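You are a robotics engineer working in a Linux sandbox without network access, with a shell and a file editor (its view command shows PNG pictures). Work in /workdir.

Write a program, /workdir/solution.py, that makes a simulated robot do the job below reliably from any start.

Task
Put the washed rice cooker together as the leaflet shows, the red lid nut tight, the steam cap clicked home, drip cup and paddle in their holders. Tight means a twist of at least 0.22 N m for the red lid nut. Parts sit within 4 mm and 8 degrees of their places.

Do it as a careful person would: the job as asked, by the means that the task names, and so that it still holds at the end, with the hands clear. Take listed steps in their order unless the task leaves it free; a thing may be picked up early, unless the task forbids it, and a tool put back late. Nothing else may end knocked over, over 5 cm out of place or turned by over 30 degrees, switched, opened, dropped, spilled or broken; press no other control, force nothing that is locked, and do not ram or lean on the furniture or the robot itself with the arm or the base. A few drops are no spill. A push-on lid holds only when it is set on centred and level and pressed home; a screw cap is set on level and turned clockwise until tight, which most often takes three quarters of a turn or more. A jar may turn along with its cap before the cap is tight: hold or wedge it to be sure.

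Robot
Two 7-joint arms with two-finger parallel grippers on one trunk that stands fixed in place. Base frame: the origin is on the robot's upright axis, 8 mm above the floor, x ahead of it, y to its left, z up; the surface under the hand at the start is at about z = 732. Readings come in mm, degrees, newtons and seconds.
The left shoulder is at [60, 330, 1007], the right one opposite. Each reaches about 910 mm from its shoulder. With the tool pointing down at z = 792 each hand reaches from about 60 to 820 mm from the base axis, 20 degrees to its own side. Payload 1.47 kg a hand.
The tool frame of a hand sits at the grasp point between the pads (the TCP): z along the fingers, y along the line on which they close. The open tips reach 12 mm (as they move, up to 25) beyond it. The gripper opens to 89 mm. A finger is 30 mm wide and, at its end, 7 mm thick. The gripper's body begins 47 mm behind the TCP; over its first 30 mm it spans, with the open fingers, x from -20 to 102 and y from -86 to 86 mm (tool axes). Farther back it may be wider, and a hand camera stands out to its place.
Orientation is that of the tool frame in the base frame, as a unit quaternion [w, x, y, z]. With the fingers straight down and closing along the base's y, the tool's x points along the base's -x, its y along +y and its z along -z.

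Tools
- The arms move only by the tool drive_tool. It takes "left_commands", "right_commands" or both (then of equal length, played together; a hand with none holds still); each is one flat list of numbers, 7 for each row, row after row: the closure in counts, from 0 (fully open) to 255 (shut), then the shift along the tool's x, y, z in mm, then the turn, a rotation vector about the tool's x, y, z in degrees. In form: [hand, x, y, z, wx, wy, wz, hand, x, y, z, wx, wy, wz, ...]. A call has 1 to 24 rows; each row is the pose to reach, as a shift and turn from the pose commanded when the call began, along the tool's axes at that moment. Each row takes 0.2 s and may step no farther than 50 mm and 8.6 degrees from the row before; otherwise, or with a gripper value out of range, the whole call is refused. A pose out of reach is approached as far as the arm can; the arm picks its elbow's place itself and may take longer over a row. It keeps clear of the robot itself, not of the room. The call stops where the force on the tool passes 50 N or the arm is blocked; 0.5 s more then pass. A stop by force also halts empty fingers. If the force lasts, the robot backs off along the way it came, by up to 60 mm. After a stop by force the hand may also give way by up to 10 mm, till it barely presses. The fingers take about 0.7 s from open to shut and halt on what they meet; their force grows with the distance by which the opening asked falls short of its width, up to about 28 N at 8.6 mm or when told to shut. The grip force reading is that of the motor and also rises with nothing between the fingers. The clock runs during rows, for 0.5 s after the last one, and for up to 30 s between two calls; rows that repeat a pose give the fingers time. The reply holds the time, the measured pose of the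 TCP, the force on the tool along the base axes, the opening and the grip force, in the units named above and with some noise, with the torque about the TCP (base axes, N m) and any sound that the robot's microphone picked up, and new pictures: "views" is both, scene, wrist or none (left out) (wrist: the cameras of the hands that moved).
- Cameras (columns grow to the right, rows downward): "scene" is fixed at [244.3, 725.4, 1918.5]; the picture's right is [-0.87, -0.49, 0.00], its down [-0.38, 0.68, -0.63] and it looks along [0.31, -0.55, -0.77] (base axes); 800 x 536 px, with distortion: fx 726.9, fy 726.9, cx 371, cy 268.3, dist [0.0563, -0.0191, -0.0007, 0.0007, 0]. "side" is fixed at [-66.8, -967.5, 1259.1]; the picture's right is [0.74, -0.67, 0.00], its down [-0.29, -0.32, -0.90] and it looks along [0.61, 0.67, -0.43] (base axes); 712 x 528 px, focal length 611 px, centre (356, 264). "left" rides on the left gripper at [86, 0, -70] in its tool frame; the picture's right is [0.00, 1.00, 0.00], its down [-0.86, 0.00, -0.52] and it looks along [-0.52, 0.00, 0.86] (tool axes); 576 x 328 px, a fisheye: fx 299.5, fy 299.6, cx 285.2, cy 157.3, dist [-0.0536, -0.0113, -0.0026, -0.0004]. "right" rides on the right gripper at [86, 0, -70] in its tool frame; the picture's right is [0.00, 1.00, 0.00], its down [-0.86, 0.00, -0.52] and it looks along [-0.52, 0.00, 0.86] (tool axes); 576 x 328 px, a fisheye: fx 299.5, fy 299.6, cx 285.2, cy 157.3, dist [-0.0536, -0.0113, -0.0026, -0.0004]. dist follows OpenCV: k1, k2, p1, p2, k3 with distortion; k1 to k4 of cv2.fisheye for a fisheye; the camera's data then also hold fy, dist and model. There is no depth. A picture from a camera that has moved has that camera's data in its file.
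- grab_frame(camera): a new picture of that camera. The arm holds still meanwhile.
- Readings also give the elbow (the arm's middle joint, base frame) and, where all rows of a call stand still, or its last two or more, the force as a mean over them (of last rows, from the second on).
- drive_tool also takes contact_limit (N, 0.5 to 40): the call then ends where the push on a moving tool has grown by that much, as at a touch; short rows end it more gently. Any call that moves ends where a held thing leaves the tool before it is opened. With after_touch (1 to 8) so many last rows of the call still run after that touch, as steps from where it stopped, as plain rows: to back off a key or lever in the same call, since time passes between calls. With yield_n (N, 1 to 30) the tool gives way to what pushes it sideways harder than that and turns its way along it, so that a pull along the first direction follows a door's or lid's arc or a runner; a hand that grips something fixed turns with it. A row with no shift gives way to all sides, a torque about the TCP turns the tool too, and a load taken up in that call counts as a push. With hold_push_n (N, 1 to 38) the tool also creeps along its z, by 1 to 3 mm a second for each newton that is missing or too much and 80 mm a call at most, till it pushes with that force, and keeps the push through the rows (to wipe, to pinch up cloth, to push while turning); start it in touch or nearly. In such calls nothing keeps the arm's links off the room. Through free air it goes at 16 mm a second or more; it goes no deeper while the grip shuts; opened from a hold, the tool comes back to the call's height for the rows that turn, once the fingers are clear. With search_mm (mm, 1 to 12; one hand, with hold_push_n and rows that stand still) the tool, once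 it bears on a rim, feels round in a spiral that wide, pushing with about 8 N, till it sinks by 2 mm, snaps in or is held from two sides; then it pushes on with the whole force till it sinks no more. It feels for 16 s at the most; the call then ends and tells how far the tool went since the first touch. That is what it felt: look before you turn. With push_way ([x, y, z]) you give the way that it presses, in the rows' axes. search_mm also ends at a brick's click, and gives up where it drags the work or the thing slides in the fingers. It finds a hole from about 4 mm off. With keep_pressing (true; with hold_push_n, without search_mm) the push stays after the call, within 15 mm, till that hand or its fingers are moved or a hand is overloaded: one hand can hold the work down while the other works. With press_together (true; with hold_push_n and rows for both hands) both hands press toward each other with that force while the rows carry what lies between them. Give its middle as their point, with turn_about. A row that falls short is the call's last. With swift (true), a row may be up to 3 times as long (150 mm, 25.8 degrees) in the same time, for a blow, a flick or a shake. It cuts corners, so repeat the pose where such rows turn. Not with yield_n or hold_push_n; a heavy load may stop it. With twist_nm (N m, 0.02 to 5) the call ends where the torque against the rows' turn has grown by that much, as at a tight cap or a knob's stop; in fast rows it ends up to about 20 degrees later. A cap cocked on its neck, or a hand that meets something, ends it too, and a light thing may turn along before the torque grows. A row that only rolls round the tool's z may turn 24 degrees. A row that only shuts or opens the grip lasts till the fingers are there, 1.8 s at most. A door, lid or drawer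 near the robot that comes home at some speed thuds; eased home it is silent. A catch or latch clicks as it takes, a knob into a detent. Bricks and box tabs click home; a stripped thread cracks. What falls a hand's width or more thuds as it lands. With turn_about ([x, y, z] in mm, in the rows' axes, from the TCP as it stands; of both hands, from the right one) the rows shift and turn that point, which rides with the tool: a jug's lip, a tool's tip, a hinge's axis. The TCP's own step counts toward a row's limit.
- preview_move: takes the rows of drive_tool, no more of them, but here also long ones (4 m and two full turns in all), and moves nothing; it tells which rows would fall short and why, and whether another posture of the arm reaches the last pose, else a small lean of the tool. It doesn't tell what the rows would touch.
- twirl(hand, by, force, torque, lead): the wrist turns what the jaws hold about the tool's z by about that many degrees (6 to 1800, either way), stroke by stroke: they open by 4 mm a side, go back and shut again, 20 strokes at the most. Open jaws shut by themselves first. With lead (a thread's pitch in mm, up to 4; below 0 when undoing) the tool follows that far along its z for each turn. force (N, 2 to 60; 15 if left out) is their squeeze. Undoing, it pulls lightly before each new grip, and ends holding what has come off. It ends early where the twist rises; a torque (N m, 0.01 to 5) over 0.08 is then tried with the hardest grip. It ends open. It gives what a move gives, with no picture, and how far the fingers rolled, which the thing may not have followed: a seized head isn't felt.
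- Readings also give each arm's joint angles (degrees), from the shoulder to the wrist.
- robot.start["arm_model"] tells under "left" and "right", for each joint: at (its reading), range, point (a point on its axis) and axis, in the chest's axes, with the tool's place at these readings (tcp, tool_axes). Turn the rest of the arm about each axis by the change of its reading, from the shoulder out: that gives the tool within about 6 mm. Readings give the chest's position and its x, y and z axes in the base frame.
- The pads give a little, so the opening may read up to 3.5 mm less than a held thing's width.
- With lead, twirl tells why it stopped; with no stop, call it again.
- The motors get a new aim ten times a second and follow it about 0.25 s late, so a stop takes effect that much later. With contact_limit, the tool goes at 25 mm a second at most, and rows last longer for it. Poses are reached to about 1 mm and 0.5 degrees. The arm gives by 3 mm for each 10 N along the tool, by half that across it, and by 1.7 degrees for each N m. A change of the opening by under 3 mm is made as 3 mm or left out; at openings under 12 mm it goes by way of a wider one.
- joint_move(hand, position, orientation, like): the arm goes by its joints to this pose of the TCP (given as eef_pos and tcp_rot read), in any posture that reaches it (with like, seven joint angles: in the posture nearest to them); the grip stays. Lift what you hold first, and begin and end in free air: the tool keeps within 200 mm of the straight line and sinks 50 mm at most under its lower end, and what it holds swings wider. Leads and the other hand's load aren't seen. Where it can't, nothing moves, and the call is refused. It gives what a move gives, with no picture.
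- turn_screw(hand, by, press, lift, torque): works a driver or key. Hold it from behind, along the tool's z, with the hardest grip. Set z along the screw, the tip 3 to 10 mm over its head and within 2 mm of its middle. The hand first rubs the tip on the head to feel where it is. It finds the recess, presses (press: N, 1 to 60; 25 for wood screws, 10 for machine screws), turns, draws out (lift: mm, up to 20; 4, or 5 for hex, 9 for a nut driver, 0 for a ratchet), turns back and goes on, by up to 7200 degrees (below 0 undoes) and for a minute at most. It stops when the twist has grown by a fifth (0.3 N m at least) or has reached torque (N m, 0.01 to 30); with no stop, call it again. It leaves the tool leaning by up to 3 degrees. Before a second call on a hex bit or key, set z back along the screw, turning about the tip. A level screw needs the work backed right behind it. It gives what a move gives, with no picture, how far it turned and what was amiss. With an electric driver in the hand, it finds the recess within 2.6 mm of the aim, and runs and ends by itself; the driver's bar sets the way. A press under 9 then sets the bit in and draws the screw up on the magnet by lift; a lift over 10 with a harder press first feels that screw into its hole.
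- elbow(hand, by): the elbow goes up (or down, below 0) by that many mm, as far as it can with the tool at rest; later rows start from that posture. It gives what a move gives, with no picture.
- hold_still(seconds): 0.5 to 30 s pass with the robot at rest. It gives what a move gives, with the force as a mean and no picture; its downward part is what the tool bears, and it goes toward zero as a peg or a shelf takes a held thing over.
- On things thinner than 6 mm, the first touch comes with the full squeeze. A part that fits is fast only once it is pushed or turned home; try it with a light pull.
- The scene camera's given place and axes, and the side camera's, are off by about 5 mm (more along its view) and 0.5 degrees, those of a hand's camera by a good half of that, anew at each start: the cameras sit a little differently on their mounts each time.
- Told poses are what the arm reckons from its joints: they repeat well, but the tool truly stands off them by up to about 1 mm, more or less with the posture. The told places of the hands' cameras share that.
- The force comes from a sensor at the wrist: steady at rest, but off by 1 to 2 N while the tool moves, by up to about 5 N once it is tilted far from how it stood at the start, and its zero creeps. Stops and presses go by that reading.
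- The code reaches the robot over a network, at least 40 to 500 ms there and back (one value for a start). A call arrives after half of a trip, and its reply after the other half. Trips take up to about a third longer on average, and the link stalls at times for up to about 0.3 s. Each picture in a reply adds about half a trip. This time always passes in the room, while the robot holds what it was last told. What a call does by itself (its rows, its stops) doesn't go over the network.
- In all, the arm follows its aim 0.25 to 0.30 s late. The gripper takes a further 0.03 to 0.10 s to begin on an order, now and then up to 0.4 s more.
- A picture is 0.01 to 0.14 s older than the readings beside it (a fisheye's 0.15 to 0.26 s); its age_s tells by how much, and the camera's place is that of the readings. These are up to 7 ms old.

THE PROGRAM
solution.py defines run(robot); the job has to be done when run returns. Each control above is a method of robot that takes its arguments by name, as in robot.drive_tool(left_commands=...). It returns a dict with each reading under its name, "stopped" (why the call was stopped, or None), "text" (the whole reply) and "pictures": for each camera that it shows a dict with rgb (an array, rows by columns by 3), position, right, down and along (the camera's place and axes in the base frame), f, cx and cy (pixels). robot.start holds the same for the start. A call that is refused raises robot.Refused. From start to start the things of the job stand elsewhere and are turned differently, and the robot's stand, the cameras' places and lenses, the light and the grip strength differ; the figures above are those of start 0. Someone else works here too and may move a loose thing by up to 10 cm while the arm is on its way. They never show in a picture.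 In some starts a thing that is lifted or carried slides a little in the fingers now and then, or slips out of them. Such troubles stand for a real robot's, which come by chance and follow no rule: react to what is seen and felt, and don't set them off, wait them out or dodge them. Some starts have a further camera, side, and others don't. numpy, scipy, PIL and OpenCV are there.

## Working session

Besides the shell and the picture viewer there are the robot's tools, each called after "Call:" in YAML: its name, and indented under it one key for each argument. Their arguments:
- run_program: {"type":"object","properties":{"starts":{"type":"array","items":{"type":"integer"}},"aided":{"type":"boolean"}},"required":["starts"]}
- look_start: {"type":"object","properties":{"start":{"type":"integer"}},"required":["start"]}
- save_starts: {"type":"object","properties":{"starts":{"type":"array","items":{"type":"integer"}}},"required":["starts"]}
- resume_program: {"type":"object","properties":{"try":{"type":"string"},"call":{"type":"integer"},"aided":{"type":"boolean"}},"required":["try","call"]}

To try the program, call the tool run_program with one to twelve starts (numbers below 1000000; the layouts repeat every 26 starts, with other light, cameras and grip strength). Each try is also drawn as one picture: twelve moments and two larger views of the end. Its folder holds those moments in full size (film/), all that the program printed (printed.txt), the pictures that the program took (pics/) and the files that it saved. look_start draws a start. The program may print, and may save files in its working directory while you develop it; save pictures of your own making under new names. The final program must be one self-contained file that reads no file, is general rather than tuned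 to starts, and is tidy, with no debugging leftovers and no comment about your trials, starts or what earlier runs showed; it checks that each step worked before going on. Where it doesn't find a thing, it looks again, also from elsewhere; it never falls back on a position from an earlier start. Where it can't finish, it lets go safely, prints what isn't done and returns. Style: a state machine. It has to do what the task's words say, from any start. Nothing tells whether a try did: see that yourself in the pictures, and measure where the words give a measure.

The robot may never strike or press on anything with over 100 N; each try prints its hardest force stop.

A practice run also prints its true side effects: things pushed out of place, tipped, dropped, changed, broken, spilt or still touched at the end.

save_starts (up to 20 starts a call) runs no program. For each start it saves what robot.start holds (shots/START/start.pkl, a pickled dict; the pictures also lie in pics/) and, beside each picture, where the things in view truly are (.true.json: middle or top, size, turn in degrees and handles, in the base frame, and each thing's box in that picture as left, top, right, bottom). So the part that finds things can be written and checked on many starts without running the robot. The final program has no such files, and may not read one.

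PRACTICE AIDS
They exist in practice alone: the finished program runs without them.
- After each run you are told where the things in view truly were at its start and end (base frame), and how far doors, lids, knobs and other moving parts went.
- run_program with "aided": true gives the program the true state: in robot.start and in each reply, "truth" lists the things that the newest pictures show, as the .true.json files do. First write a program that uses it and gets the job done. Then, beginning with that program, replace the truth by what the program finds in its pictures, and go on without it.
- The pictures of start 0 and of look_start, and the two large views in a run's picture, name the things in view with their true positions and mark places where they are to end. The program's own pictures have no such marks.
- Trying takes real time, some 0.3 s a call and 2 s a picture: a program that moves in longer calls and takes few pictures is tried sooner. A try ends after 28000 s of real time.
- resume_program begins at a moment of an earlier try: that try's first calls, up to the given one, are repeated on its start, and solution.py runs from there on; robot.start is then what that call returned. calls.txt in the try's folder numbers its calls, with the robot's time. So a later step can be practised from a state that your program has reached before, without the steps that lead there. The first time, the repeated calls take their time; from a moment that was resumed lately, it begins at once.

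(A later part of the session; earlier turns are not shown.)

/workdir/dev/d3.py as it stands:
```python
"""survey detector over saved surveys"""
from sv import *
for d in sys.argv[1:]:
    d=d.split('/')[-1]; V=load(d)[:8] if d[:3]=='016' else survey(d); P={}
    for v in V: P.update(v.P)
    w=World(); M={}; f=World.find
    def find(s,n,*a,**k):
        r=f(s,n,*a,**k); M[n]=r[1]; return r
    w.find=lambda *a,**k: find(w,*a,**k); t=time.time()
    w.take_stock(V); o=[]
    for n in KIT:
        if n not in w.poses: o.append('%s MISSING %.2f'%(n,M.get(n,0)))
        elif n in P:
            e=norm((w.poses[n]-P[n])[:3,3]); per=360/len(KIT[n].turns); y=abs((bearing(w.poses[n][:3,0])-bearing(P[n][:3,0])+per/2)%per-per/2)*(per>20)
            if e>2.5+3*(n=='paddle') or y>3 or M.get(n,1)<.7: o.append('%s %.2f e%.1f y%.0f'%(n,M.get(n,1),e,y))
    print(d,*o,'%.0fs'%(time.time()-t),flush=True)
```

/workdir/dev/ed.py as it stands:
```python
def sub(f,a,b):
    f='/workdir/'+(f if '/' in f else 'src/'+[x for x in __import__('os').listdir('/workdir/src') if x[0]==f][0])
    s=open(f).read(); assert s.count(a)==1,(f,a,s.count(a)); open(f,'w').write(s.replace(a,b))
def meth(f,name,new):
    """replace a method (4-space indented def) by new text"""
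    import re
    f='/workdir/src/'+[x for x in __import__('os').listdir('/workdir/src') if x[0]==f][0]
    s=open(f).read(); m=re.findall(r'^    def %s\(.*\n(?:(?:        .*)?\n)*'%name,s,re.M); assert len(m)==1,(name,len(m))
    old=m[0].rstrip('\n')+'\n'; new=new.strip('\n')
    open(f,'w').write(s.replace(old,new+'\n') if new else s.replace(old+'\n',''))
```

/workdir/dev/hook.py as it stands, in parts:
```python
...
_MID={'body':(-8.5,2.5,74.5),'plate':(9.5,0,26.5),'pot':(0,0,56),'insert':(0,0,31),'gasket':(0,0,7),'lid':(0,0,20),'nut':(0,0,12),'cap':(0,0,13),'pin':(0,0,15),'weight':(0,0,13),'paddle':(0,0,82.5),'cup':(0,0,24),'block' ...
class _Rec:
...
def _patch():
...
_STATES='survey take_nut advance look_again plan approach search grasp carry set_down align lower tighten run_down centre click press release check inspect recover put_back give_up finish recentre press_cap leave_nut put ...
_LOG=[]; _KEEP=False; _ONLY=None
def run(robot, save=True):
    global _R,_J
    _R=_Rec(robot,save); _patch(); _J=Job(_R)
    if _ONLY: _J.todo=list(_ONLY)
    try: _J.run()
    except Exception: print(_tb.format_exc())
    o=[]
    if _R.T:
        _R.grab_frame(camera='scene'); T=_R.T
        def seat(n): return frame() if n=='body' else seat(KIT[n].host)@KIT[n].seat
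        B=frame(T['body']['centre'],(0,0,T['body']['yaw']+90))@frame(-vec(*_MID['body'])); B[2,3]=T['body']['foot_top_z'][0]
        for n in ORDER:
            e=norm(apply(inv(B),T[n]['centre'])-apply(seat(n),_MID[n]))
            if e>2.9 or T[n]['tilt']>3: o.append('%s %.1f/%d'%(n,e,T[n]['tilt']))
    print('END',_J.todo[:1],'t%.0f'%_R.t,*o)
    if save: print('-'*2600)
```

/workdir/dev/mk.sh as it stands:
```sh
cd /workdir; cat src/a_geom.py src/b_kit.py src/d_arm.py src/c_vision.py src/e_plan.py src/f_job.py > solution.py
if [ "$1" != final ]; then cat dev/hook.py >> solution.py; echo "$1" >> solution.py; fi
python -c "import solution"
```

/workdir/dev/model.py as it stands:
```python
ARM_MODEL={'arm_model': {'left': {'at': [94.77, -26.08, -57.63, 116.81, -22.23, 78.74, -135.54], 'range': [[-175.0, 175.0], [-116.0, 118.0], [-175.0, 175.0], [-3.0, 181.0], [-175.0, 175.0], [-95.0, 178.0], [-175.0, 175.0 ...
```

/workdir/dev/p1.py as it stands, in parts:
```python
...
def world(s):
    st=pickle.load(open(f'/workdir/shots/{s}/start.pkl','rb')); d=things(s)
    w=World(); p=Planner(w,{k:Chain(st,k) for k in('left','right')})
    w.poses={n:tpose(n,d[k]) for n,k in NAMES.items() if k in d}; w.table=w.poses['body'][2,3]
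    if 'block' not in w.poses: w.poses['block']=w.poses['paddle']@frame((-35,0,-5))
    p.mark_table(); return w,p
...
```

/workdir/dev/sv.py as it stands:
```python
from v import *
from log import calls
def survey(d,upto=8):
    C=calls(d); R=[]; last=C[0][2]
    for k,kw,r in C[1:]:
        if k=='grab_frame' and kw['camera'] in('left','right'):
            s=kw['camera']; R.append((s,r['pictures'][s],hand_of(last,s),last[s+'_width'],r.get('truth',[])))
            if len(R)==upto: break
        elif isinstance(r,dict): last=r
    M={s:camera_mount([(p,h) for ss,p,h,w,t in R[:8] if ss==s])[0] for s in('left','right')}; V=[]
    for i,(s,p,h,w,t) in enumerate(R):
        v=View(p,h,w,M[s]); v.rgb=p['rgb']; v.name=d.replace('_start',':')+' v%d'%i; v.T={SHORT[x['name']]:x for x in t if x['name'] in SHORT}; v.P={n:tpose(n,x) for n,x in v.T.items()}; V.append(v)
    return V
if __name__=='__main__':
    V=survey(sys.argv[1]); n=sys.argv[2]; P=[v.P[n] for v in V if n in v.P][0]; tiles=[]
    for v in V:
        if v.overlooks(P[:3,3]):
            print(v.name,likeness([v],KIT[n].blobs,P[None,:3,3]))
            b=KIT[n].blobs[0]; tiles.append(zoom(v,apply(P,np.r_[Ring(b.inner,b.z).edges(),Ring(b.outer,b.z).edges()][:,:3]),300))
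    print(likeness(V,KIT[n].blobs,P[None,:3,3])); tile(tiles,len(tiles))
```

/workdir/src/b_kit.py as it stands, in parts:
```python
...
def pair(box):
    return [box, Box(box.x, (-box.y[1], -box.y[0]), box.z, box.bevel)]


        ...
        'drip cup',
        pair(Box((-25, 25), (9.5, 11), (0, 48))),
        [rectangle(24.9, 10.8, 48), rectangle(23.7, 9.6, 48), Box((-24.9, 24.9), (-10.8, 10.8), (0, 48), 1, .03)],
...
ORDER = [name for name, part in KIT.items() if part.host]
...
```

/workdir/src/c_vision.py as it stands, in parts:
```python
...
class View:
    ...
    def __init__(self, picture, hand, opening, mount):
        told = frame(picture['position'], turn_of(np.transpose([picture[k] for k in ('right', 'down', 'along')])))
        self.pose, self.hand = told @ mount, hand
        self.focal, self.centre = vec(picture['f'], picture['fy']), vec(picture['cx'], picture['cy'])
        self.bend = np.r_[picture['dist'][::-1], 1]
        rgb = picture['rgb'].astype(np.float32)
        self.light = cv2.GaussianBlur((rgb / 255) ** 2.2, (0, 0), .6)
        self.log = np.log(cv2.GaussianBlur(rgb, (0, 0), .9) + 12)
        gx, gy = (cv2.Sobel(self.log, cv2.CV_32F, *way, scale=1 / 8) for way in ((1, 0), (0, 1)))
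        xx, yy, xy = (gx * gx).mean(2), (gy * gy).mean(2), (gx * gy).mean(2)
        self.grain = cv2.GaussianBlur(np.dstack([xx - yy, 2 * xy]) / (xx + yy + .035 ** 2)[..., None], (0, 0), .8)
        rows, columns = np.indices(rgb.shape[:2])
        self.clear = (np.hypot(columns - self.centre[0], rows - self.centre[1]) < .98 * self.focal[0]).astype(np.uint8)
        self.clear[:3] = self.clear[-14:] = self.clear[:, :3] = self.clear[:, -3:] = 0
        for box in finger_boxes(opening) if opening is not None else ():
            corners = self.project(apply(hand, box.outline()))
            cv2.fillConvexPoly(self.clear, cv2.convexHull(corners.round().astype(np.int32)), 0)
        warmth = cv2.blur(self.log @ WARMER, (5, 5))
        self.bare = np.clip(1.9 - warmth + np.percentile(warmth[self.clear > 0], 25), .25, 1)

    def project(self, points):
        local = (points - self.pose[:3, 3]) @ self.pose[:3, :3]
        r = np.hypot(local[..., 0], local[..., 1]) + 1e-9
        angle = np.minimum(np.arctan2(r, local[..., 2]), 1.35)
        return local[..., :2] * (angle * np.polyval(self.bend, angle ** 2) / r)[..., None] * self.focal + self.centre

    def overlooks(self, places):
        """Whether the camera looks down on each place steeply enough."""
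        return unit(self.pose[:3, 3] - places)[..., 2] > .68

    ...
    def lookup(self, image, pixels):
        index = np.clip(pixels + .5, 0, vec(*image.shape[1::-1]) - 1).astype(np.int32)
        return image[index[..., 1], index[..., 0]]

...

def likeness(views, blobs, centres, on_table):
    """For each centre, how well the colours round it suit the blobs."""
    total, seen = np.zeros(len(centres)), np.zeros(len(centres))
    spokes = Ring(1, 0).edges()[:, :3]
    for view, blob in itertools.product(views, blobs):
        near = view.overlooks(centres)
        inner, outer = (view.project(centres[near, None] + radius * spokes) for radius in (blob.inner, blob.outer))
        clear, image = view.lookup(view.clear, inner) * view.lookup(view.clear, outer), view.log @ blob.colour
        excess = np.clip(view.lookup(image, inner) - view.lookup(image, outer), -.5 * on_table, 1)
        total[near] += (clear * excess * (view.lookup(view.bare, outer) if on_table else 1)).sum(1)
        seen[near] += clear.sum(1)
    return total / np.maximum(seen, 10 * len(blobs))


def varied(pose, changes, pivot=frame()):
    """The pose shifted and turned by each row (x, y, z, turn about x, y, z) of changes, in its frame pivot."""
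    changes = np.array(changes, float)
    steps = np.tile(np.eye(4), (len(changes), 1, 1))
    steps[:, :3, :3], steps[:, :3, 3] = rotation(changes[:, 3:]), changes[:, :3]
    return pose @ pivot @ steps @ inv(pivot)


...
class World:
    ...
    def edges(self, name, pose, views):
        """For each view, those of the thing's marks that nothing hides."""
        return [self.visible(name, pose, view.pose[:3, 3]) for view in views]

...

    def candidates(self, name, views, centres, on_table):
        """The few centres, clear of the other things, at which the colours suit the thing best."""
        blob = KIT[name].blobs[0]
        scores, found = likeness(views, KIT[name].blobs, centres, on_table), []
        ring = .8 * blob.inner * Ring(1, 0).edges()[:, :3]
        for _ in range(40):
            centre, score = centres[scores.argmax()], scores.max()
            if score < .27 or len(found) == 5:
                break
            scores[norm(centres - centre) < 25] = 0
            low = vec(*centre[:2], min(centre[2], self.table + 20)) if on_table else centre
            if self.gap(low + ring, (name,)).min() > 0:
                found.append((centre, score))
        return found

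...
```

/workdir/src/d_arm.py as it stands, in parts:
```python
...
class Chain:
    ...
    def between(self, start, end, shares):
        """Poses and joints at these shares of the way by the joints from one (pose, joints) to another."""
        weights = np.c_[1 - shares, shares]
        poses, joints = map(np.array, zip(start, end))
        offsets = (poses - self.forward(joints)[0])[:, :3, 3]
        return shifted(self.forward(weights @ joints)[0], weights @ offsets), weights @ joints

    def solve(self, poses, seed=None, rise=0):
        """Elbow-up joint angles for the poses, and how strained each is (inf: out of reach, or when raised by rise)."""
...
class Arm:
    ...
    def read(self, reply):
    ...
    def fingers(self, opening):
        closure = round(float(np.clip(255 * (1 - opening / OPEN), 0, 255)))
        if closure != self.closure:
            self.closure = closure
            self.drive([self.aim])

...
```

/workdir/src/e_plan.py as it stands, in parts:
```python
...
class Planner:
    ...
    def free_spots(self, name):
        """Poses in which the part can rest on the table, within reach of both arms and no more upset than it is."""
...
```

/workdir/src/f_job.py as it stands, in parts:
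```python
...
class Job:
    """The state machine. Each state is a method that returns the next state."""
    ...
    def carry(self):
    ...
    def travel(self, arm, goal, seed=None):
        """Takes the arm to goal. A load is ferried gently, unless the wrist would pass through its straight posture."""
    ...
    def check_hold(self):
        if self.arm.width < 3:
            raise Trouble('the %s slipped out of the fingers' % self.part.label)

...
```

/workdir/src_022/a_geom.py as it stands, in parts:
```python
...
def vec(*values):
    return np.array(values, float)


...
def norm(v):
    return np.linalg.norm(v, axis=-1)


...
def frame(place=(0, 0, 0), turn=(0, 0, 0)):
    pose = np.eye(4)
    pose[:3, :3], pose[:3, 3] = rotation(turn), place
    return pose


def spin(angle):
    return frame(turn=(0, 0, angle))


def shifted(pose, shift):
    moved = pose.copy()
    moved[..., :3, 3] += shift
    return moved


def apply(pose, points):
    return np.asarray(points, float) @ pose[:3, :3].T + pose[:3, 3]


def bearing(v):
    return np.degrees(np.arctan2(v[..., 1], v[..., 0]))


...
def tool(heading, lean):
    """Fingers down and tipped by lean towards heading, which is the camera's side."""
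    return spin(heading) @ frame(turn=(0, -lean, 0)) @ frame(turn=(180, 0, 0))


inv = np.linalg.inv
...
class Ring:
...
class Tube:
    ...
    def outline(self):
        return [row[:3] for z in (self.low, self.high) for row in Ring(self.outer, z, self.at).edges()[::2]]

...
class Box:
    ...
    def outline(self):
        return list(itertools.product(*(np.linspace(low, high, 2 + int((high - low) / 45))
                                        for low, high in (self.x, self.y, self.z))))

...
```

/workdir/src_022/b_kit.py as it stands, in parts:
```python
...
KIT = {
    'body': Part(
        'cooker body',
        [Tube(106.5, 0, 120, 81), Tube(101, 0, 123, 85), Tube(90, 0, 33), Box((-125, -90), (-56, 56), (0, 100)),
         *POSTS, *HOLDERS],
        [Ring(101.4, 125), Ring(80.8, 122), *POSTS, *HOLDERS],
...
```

View /workdir/dev/a.png

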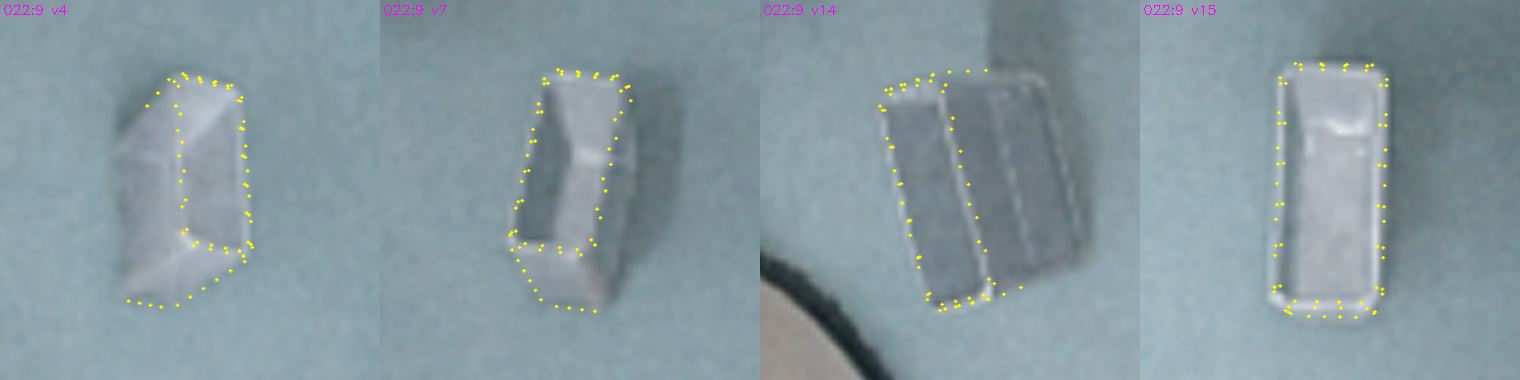

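```bash
cd /workdir/dev; python - <<'E'
from ed import *
s=open('../src/c_vision.py').read()
a=s.index('def likeness'); b=s.index('def varied')
open('../src/c_vision.py','w').write(s[:a]+s[b:])
sub('c','''    def candidates(self''','''    def uncovered(self, view, name):
        """The mask of the view's pixels that show neither the fingers nor any known thing but this one."""
        mask = view.clear.copy()
        for other, pose in self.poses.items():
            if other != name and view.overlooks(pose[:3, 3]):
                for solid in KIT[other].solids:
                    view.blot(mask, apply(pose, solid.outline()))
        return mask

    def likeness(self, name, views, centres, on_table):
        """For each centre, how well the colours round it suit the thing."""
        total, seen = np.zeros(len(centres)), np.zeros(len(centres))
        spokes, blobs = Ring(1, 0).edges()[:, :3], KIT[name].blobs
        for view in views:
            near, mask = view.overlooks(centres), self.uncovered(view, name) if on_table else view.clear
            for blob in blobs:
                inner, outer = (view.project(centres[near, None] + r * spokes) for r in (blob.inner, blob.outer))
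                clear, image = view.lookup(mask, inner) * view.lookup(mask, outer), view.log @ blob.colour
                excess = np.clip(view.lookup(image, inner) - view.lookup(image, outer), -.5 * on_table, 1)
                total[near] += (clear * excess * (view.lookup(view.bare, outer) if on_table else 1)).sum(1)
                seen[near] += clear.sum(1)
        return total / np.maximum(seen, 10 * len(blobs))

    def candidates(self''')
sub('c',"likeness(views, KIT[name].blobs, centres, on_table)","self.likeness(name, views, centres, on_table)")
sub('c','''            corners = self.project(apply(hand, box.outline()))
            cv2.fillConvexPoly(self.clear, cv2.convexHull(corners.round().astype(np.int32)), 0)
''','''            self.blot(self.clear, apply(hand, box.outline()))
''')
sub('c','''    def overlooks(self''','''    def blot(self, mask, points):
        cv2.fillConvexPoly(mask, cv2.convexHull(self.project(points).round().astype(np.int32)), 0)

    def overlooks(self''')
sub('b',"pair(Box((-25, 25), (9.5, 11), (0, 48))),","[Box((-22, 22), (-8, 8), (0, 1.5)), *pair(Box((-25, 25), (9.5, 11), (12, 48)))],")
E
(python d3.py ../runs/016_* > o1.txt 2>&1 & python d3.py ../runs/022_* > o2.txt 2>&1; wait; cat o1.txt o2.txt | sed 's/ [a-z]* \(0\.[789].\|1\.00\) e[23]\.. y[01]//g')
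```

```text
016_start100 12s
016_start101 pin 0.67 e2.4 y0 14s
016_start102 body 0.64 e0.4 y1 pin 0.67 e1.6 y0 14s
016_start103 14s
016_start104 pin 0.69 e1.0 y0 8s
016_start106 body 0.67 e0.9 y0 pot 0.69 e1.5 y0 12s
016_start108 body 0.66 e2.2 y0 pin 0.68 e2.0 y0 7s
016_start110 cup 0.65 e0.9 y2 13s
016_start114 pin 0.68 e0.7 y0 13s
016_start116 pin 0.55 e0.8 y0 13s
016_start118 14s
016_start119 pin 0.66 e2.0 y0 13s
022_start0 11s
022_start1 13s
022_start10 pin 0.64 e2.1 y0 weight 0.69 e1.6 y0 13s
022_start11 pin 0.64 e2.5 y0 8s
022_start12 pin 0.69 e0.9 y0 9s
022_start3 pin 0.62 e1.9 y0 8s
022_start4 pot 0.69 e0.9 y1 pin 0.66 e3.2 y0 8s
022_start5 13s
022_start6 body 0.63 e1.0 y0 pot 0.65 e2.3 y0 13s
022_start7 body 0.69 e1.6 y0 pin 0.67 e2.7 y0 13s
022_start8 body 0.63 e0.7 y1 pin 0.65 e1.3 y0 9s
022_start9 body 0.68 e1.6 y1 pin 0.68 e2.3 y0 weight 0.61 e2.3 y0 13s
```

```bash
cd /workdir/dev; python - <<'E'
from ed import *
sub('dev/hook.py',"_LOG=[];","""def _inject():
    rng=np.random.default_rng(int(_R.start['left_eef_pos'][0]*10)+_SEED); carry=Job.carry; left=dict(_DROP)
    def c(s):
        mode=left.pop(s.name,None); arm=s.arm
        if mode=='tumble':
            p=(arm.pose@s.held)[:3,3]; sp=min(s.planner.free_spots(s.name),key=lambda q:norm(q[:3,3]-arm.chain.shoulder-(560,0,-270)))[:3,3]
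            for k in range(60):
                h=shifted(tool(bearing(sp-arm.chain.shoulder)+rng.uniform(-80,80),75)@spin(rng.choice([-1,1])*rng.uniform(90,170)),sp+(0,0,100))
                if np.isfinite(arm.chain.solve([h])[1][0]): break
            s.travel(arm,h); arm.fingers(70); arm.fingers(0); s.check_hold()
        if mode=='slip':
            ferry,swing=arm.ferry,arm.swing
            def f(a,b):
                if norm((a[0]-b[0])[:2,3])<100: return ferry(a,b)
                del arm.ferry; t=rng.uniform(.1,1); print('   INJECT at %.2f'%t)
                P,J=arm.chain.between(a,b,np.array([t])); ferry(a,(P[0],J[0])); arm.fingers(arm.width+12); arm.fingers(0); s.check_hold()
            arm.ferry=f
        return carry(s)
    Job.carry=c
_DROP={}; _SEED=0
_LOG=[];""")
sub('dev/hook.py',"_patch(); _J","_inject(); _patch(); _J")
sub('dev/hook.py',"    if _ONLY: _J.todo=list(_ONLY)\n","""    if _ONLY: _J.todo=list(_ONLY)
    if _PRE:
        mt=_J.planner.mark_table
        def stock(views):
            w=_J.world; w.table=_R.T['body']['foot_top_z'][0]; _R.grab_frame(camera='scene')
            for n,t in _R.T.items(): w.poses[n]=frame((*t['centre'][:2],t['foot_top_z'][0]),(0,0,t['yaw']+90))@frame(-vec(*_MID[n])*(1,1,0))
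            if 'block' not in w.poses: w.poses['block']=w.poses['paddle']@inv(KIT['paddle'].on_block)
            _J.done=ORDER[:ORDER.index(_ONLY[0])]
        _J.world.take_stock=stock
        def area(): _J.planner.area=np.float32([(450,-650),(880,-650),(880,400),(450,400)])
        _J.planner.mark_table=area
""")
sub('dev/hook.py',"_SEED=0","_SEED=0; _PRE=False")
sub('dev/hook.py',"    _R=_Rec(robot,save);","    if 'arm_model' not in robot.start: robot.start['arm_model']=ARM_MODEL\n    _R=_Rec(robot,save);")
E
cut -c1-200 model.py; cat x6.py | head -8; cd ..; grep -n "== plan \['nut'\]" runs/022_start{0,5,10,11}/printed.txt
bash dev/mk.sh "_DROP=dict(nut='tumble',cap='tumble',pin='tumble',weight='tumble',cup='tumble',paddle='slip')"
```

```text
ARM_MODEL={'arm_model': {'left': {'at': [94.77, -26.08, -57.63, 116.81, -22.23, 78.74, -135.54], 'range': [[-175.0, 175.0], [-116.0, 118.0], [-175.0, 175.0], [-3.0, 181.0], [-175.0, 175.0], [-95.0, 17
np.set_printoptions(precision=1, suppress=True, linewidth=200)
def run(robot):
    robot.start.update(ARM_MODEL); a=Arm(robot,'left'); a.closure=255
    g=a.aim
    for k in range(5):
        a.nudge(-1.5*UP); print('plain',(a.aim-g)[:3,3],(a.pose-g)[:3,3],a.force,a.heard)
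    a.glide(g); print('back',(a.pose-g)[:3,3],a.force)
    way=(-a.aim[2,:3]).tolist()
runs/022_start0/printed.txt:248:== plan ['nut'] call 192 t 322 cpu 23
runs/022_start5/printed.txt:227:== plan ['nut'] call 172 t 291 cpu 25
runs/022_start10/printed.txt:219:== plan ['nut'] call 167 t 308 cpu 22
runs/022_start11/printed.txt:218:== plan ['nut'] call 166 t 257 cpu 16
```

Call:
run_program:
  starts: [13,14]
  aided: true

```text
start 13: the program ran to its end; ended at 1606 s after 749 calls; force stops 0; side effects: none; picture: runs/023_start13/film.png
truly, at the start (base frame, mm): rice cooker body middle [654.0, -176.0, 814.0], turned -86.0 degrees; inner pot middle [823.0, 131.0, 796.0], turned -87.0 degrees; steaming insert middle [530.0, 61.0, 771.0], turned -84.0 degrees; grey sealing gasket middle [514.0, -461.0, 747.0], turned -76.0 degrees; steel pressure plate middle [850.0, -426.0, 766.0], turned -82.0 degrees; cream lid shell middle [594.0, -683.0, 760.0], turned -93.0 degrees; pressure weight middle [607.0, 198.0, 753.0], turned -71.0 degrees; red float pin middle [555.0, 364.0, 760.0], turned -116.0 degrees; drip cup middle [797.0, -623.0, 764.0], turned -110.0 degrees; rice paddle middle [610.0, 309.0, 827.0], turned -116.0 degrees; red lid nut middle [403.0, 35.0, 751.0], turned -68.0 degrees; black steam cap middle [540.0, 321.0, 762.0], turned -116.0 degrees; draining block middle [580.0, 324.0, 761.0], turned -116.0 degrees
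truly, at the end (base frame, mm): rice cooker body middle [654.0, -176.0, 814.0], turned -86.0 degrees; inner pot middle [665.0, -176.0, 831.0], turned -89.0 degrees; steaming insert middle [658.0, -175.0, 810.0], turned -98.0 degrees; grey sealing gasket middle [666.0, -176.0, 870.0], turned -43.0 degrees; steel pressure plate middle [533.0, 147.0, 766.0], turned -159.0 degrees; cream lid shell middle [530.0, 155.0, 769.0], turned -159.0 degrees; pressure weight middle [679.0, -173.0, 808.0], turned -156.0 degrees; red float pin middle [582.0, 163.0, 768.0], turned -13.0 degrees; drip cup middle [797.0, -623.0, 764.0], turned -110.0 degrees; rice paddle middle [608.0, 309.0, 827.0], turned -116.0 degrees; red lid nut middle [530.0, 156.0, 784.0], turned -169.0 degrees; black steam cap middle [486.0, 125.0, 774.0], turned 168.0 degrees; draining block middle [579.0, 324.0, 761.0], turned -116.0 degrees
------------------------------------------------------------------------------------------------------------------------------------------------------------------------------------------------------------------------------------------------------------------------------------------------------------------------------------------------------------------------------------------------------------------------------------------------------------------------------------------------------------------------------------------------------------------------------------------------------------------------------------------------------------------------------------------------------------------------------------------------------------------------------------------------------------------------------------------------------------------------------------------------------------------------------------------------------------------------------------------------------------------------------------------------------------------------------------------------------------------------------------------------------------------------------------------------------------------------------------------------------------------------------------------------------------------------------------------------------------------------------------------------------------------------------------------------------------------------------------------------------------------------------------------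---------------------------------------------------------------------------------------------------------------------------------------------------------------------------------------------------------------------------------------------------------------------------------------------------------------------------------------------------------------------------------------------------------------------------------------------------------------------------------------------------------------------------------------------------------------------------------------------------------------------------------------------------------------------------------------------------------------------------------------------------------------------------------------------------------------------------------------------------------------------------------------------------------------------------------------------------------------------------------------------------------------------------------------------------------

start 14: the program ran to its end; ended at 1103 s after 536 calls; force stops 0; side effects: none; picture: runs/023_start14/film.png
truly, at the start (base frame, mm): rice cooker body middle [662.0, -36.0, 820.0], turned -81.0 degrees; inner pot middle [907.0, 183.0, 802.0], turned -58.0 degrees; steaming insert middle [606.0, 210.0, 777.0], turned -82.0 degrees; grey sealing gasket middle [674.0, -295.0, 753.0], turned -84.0 degrees; steel pressure plate middle [898.0, -284.0, 772.0], turned -86.0 degrees; cream lid shell middle [677.0, -503.0, 766.0], turned -79.0 degrees; pressure weight middle [690.0, 324.0, 759.0], turned -98.0 degrees; red float pin middle [589.0, 468.0, 766.0], turned -102.0 degrees; drip cup middle [924.0, -428.0, 770.0], turned -45.0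 degrees; rice paddle middle [656.0, 428.0, 833.0], turned -102.0 degrees; red lid nut middle [443.0, 175.0, 757.0], turned -49.0 degrees; black steam cap middle [585.0, 423.0, 768.0], turned -102.0 degrees; draining block middle [624.0, 435.0, 767.0], turned -102.0 degrees
truly, at the end (base frame, mm): rice cooker body middle [663.0, -36.0, 820.0], turned -81.0 degrees; inner pot middle [671.0, -36.0, 837.0], turned -76.0 degrees; steaming insert middle [672.0, -37.0, 816.0], turned -96.0 degrees; grey sealing gasket middle [670.0, -37.0, 876.0], turned -43.0 degrees; steel pressure plate middle [680.0, -36.0, 903.0], turned -81.0 degrees; cream lid shell middle [671.0, -37.0, 906.0], turned -81.0 degrees; pressure weight middle [690.0, 324.0, 759.0], turned -98.0 degrees; red float pin middle [589.0, 468.0, 766.0], turned -102.0 degrees; drip cup middle [924.0, -428.0, 770.0], turned -45.0 degrees; rice paddle middle [656.0, 428.0, 833.0], turned -102.0 degrees; red lid nut middle [504.0, 201.0, 766.0], turned 60.0 degrees; black steam cap middle [585.0, 423.0, 768.0], turned -102.0 degrees; draining block middle [624.0, 435.0, 767.0], turned -102.0 degrees
----------------------------------------------------------------------------------------------------------------------------------------------------------------------------------------------------------------------------------------------------------------------------------------------------------------------------------------------------------------------------------------------------------------------------------------------------------------------------------------------------------------------------------------------------------------------------------------------------------------------------------------------------------------------------------------------------------------------------------------------------------------------------------------------------------------------------------------------------------------------------------------------------------------------------------------------------------------------------------------------------------------------------------------------------------------------------------------------------------------------------------------------------------------------------------------------------------------------------------------------------------------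-----------------------------------------------------------------------------------------------------------------------------------------------------------------------------------------------------------------------------------------------------------------------------------------------------------------------------------------------------------------------------------------------------------------------------------------------------------------------------------------------------------------------------------------------------------------------------------------------------------------------------------------------------------------------------------------------------------------------------------------------------------------------------------------------------------------------------------------------------------------------------------------------------------------------------------------------------------------------------------------------------------------------------------------------------------------------------------------------------------------------------------------------------------------------------------------------------------------------------------------------------------------------------------------------------------------------------------
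```

```bash
cd /workdir; ls; ls src dev; wc -l src/*; python dev/rep.py 023 | head -100
```

```text
dev
old
pics
runs
shots
solution.py
src
src_022
start0
dev:
a.png
arm0.py
b.png
base.py
c.png
c1.py
cache
cal_004_start0.json
cal_006_start0.json
cal_006_start5.json
cupv.py
d1.py
d2.py
d3.py
e1.py
e2.py
e3.py
ed.py
h1.py
hook.py
lay.py
log.py
m1.py
m2.py
m3.py
m4.py
m5.py
m6.py
m7.py
m8.py
meas.py
mk.sh
mkx.sh
model.py
mont.py
mv.py
o1.txt
o2.txt
p1.py
p2.py
p3.py
pics.py
rep.py
rp.py
s1.py
scene0.png
scene1.png
scene2.png
side0.png
side1.png
side2.png
sv.py
t1.py
t2.py
tab.py
tl.py
v.py
v1.py
v2.py
x0.py
x1.py
x2.py
x3.py
x4.py
x5.py
x6.py
z.py

src:
a_geom.py
b_kit.py
c_vision.py
d_arm.py
e_plan.py
f_job.py
  173 src/a_geom.py
  222 src/b_kit.py
  361 src/c_vision.py
  218 src/d_arm.py
  226 src/e_plan.py
  478 src/f_job.py
 1678 total
023_start13 |pot l30 |insert r8 |gasket r0 |insert (insp insert 0.96 e2.3) r8 (appr insert 0.83 e2.3) RECENTRE (insp insert 0.93 e2.4) |plate r30 (alig gasket 0.00 e1.1) |lid r-15 (alig body 0.36 e2.0) (alig plate 0.50 e2.1) |nut r0 |cap r30 <<Trouble: the steam cap slipped out of the fingers>> RECOVER SEARCH (sear cap 0.01 e152.5) (sear cap 0.16 e641.8) <<Trouble: no grip found for the steam cap>> RECOVER SEARCH (sear cap 0.12 e152.7) (sear cap 0.20 e641.6) <<Trouble: no grip found for the steam cap>> RECOVER SEARCH (sear cap 0.12 e152.9) (sear cap 0.25 e640.0) <<Trouble: no grip found for the steam cap>> RECOVER SEARCH (sear cap 0.19 e152.8) (sear cap 0.24 e640.3) r75> r15 |pin l30 <<Trouble: the float pin slipped out of the fingers>> RECOVER SEARCH (sear pin 0.30 e364.1) (sear pin 0.33 e125.1) l83 |weight r30 <<Trouble: the pressure weight slipped out of the fingers>> RECOVER SEARCH (sear weight 0.00 e308.5) <<Trouble: no grip found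 for the pressure weight>> RECOVER SEARCH (sear weight 0.15 e308.5) r-76> (appr weight 0.64 e263.3) r-32 (appr weight 0.26 e226.0) <<Trouble: the pressure weight is not where it was>> RECOVER SEARCH (sear weight 0.32 e308.9) r-32 (appr weight 0.49 e0.8) (alig weight 0.43 e0.6) (alig lid 0.23 e333.9) (alig weight 0.85 e24.6) (alig body 0.75 e2.3) (alig lid 0.24 e334.0) (chec weight 0.34 e112.1) (chec weight 0.41 e111.9) (chec weight 0.29 e111.9) <<Trouble: the pressure weight is not in its seat>> RECOVER SEARCH (sear weight 0.25 e112.5) <<Trouble: no grip found for the pressure weight>> RECOVER SEARCH (sear weight 0.27 e112.1) <<Trouble: no grip found for the pressure weight>> RECOVER SEARCH (sear weight 0.46 e112.1) <<Trouble: no grip found for the pressure weight>> RECOVER SEARCH (sear weight 0.26 e112.2) <<Trouble: no grip found for the pressure weight>> RECOVER <<Not done: pressure weight, rice paddle, drip cup>> END ['weight'] t1606 pot 3.0/0 insert 5.5/0 gasket 3.8/0 plate 376.4/0 lid 381.6/0 nut 382.8/0 cap 423.5/0 pin 328.8/0 weight 118.5/0 paddle 620.9/2 cup 592.4/0
023_start14 |pot l40 <<Trouble: the fingers did not close on the inner pot>> RECOVER SEARCH (sear pot 0.44 e208.4) l30 |insert l15 |gasket r15 (alig gasket 0.41 e5.7) |insert r15 RECENTRE |plate r30 (alig gasket 0.00 e1.3) |lid r-15 (alig body 0.26 e1.1) (alig plate 0.30 e0.8) |nut r12 <<REFUSED joint_move it found no way there; nothing moved>> <<REFUSED joint_move it found no way there; nothing moved>> <<Trouble: the red lid nut slipped out of the fingers>> RECOVER SEARCH (sear nut 0.14 e159.7) r25 (appr nut 0.29 e100.6) <<Trouble: the red lid nut is not where it was>> RECOVER SEARCH (sear nut 0.16 e159.8) (sear nut 0.27 e159.9) r90> (appr nut 0.49 e6.6) r-32 (appr nut 0.10 e35.3) <<Trouble: the red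 lid nut is not where it was>> RECOVER SEARCH (sear nut 0.29 e237.4) (sear nut 0.00 e238.3) (sear nut 0.00 e238.3) (sear nut 0.13 e236.6) (sear nut 0.25 e238.1) (sear nut 0.20 e238.3) l-125> (appr nut 0.33 e264.0) <<Trouble: the red lid nut is not where it was>> RECOVER SEARCH (sear nut 0.07 e238.8) l-32 (appr nut 0.38 e358.8) <<Trouble: the red lid nut is not where it was>> RECOVER SEARCH (sear nut 0.10 e237.2) <<Trouble: no grip found for the red lid nut>> RECOVER SEARCH (sear nut 0.14 e239.3) <<Trouble: no grip found for the red lid nut>> RECOVER SEARCH (sear nut 0.11 e238.4) <<Trouble: no grip found for the red lid nut>> RECOVER <<Not done: red lid nut, steam cap, float pin, pressure weight, rice paddle, drip cup>> END ['nut'] t1103 nut 330.5/90 cap 540.0/0 pin 480.6/0 weight 392.3/0 paddle 595.7/1 cup 586.5/0
```

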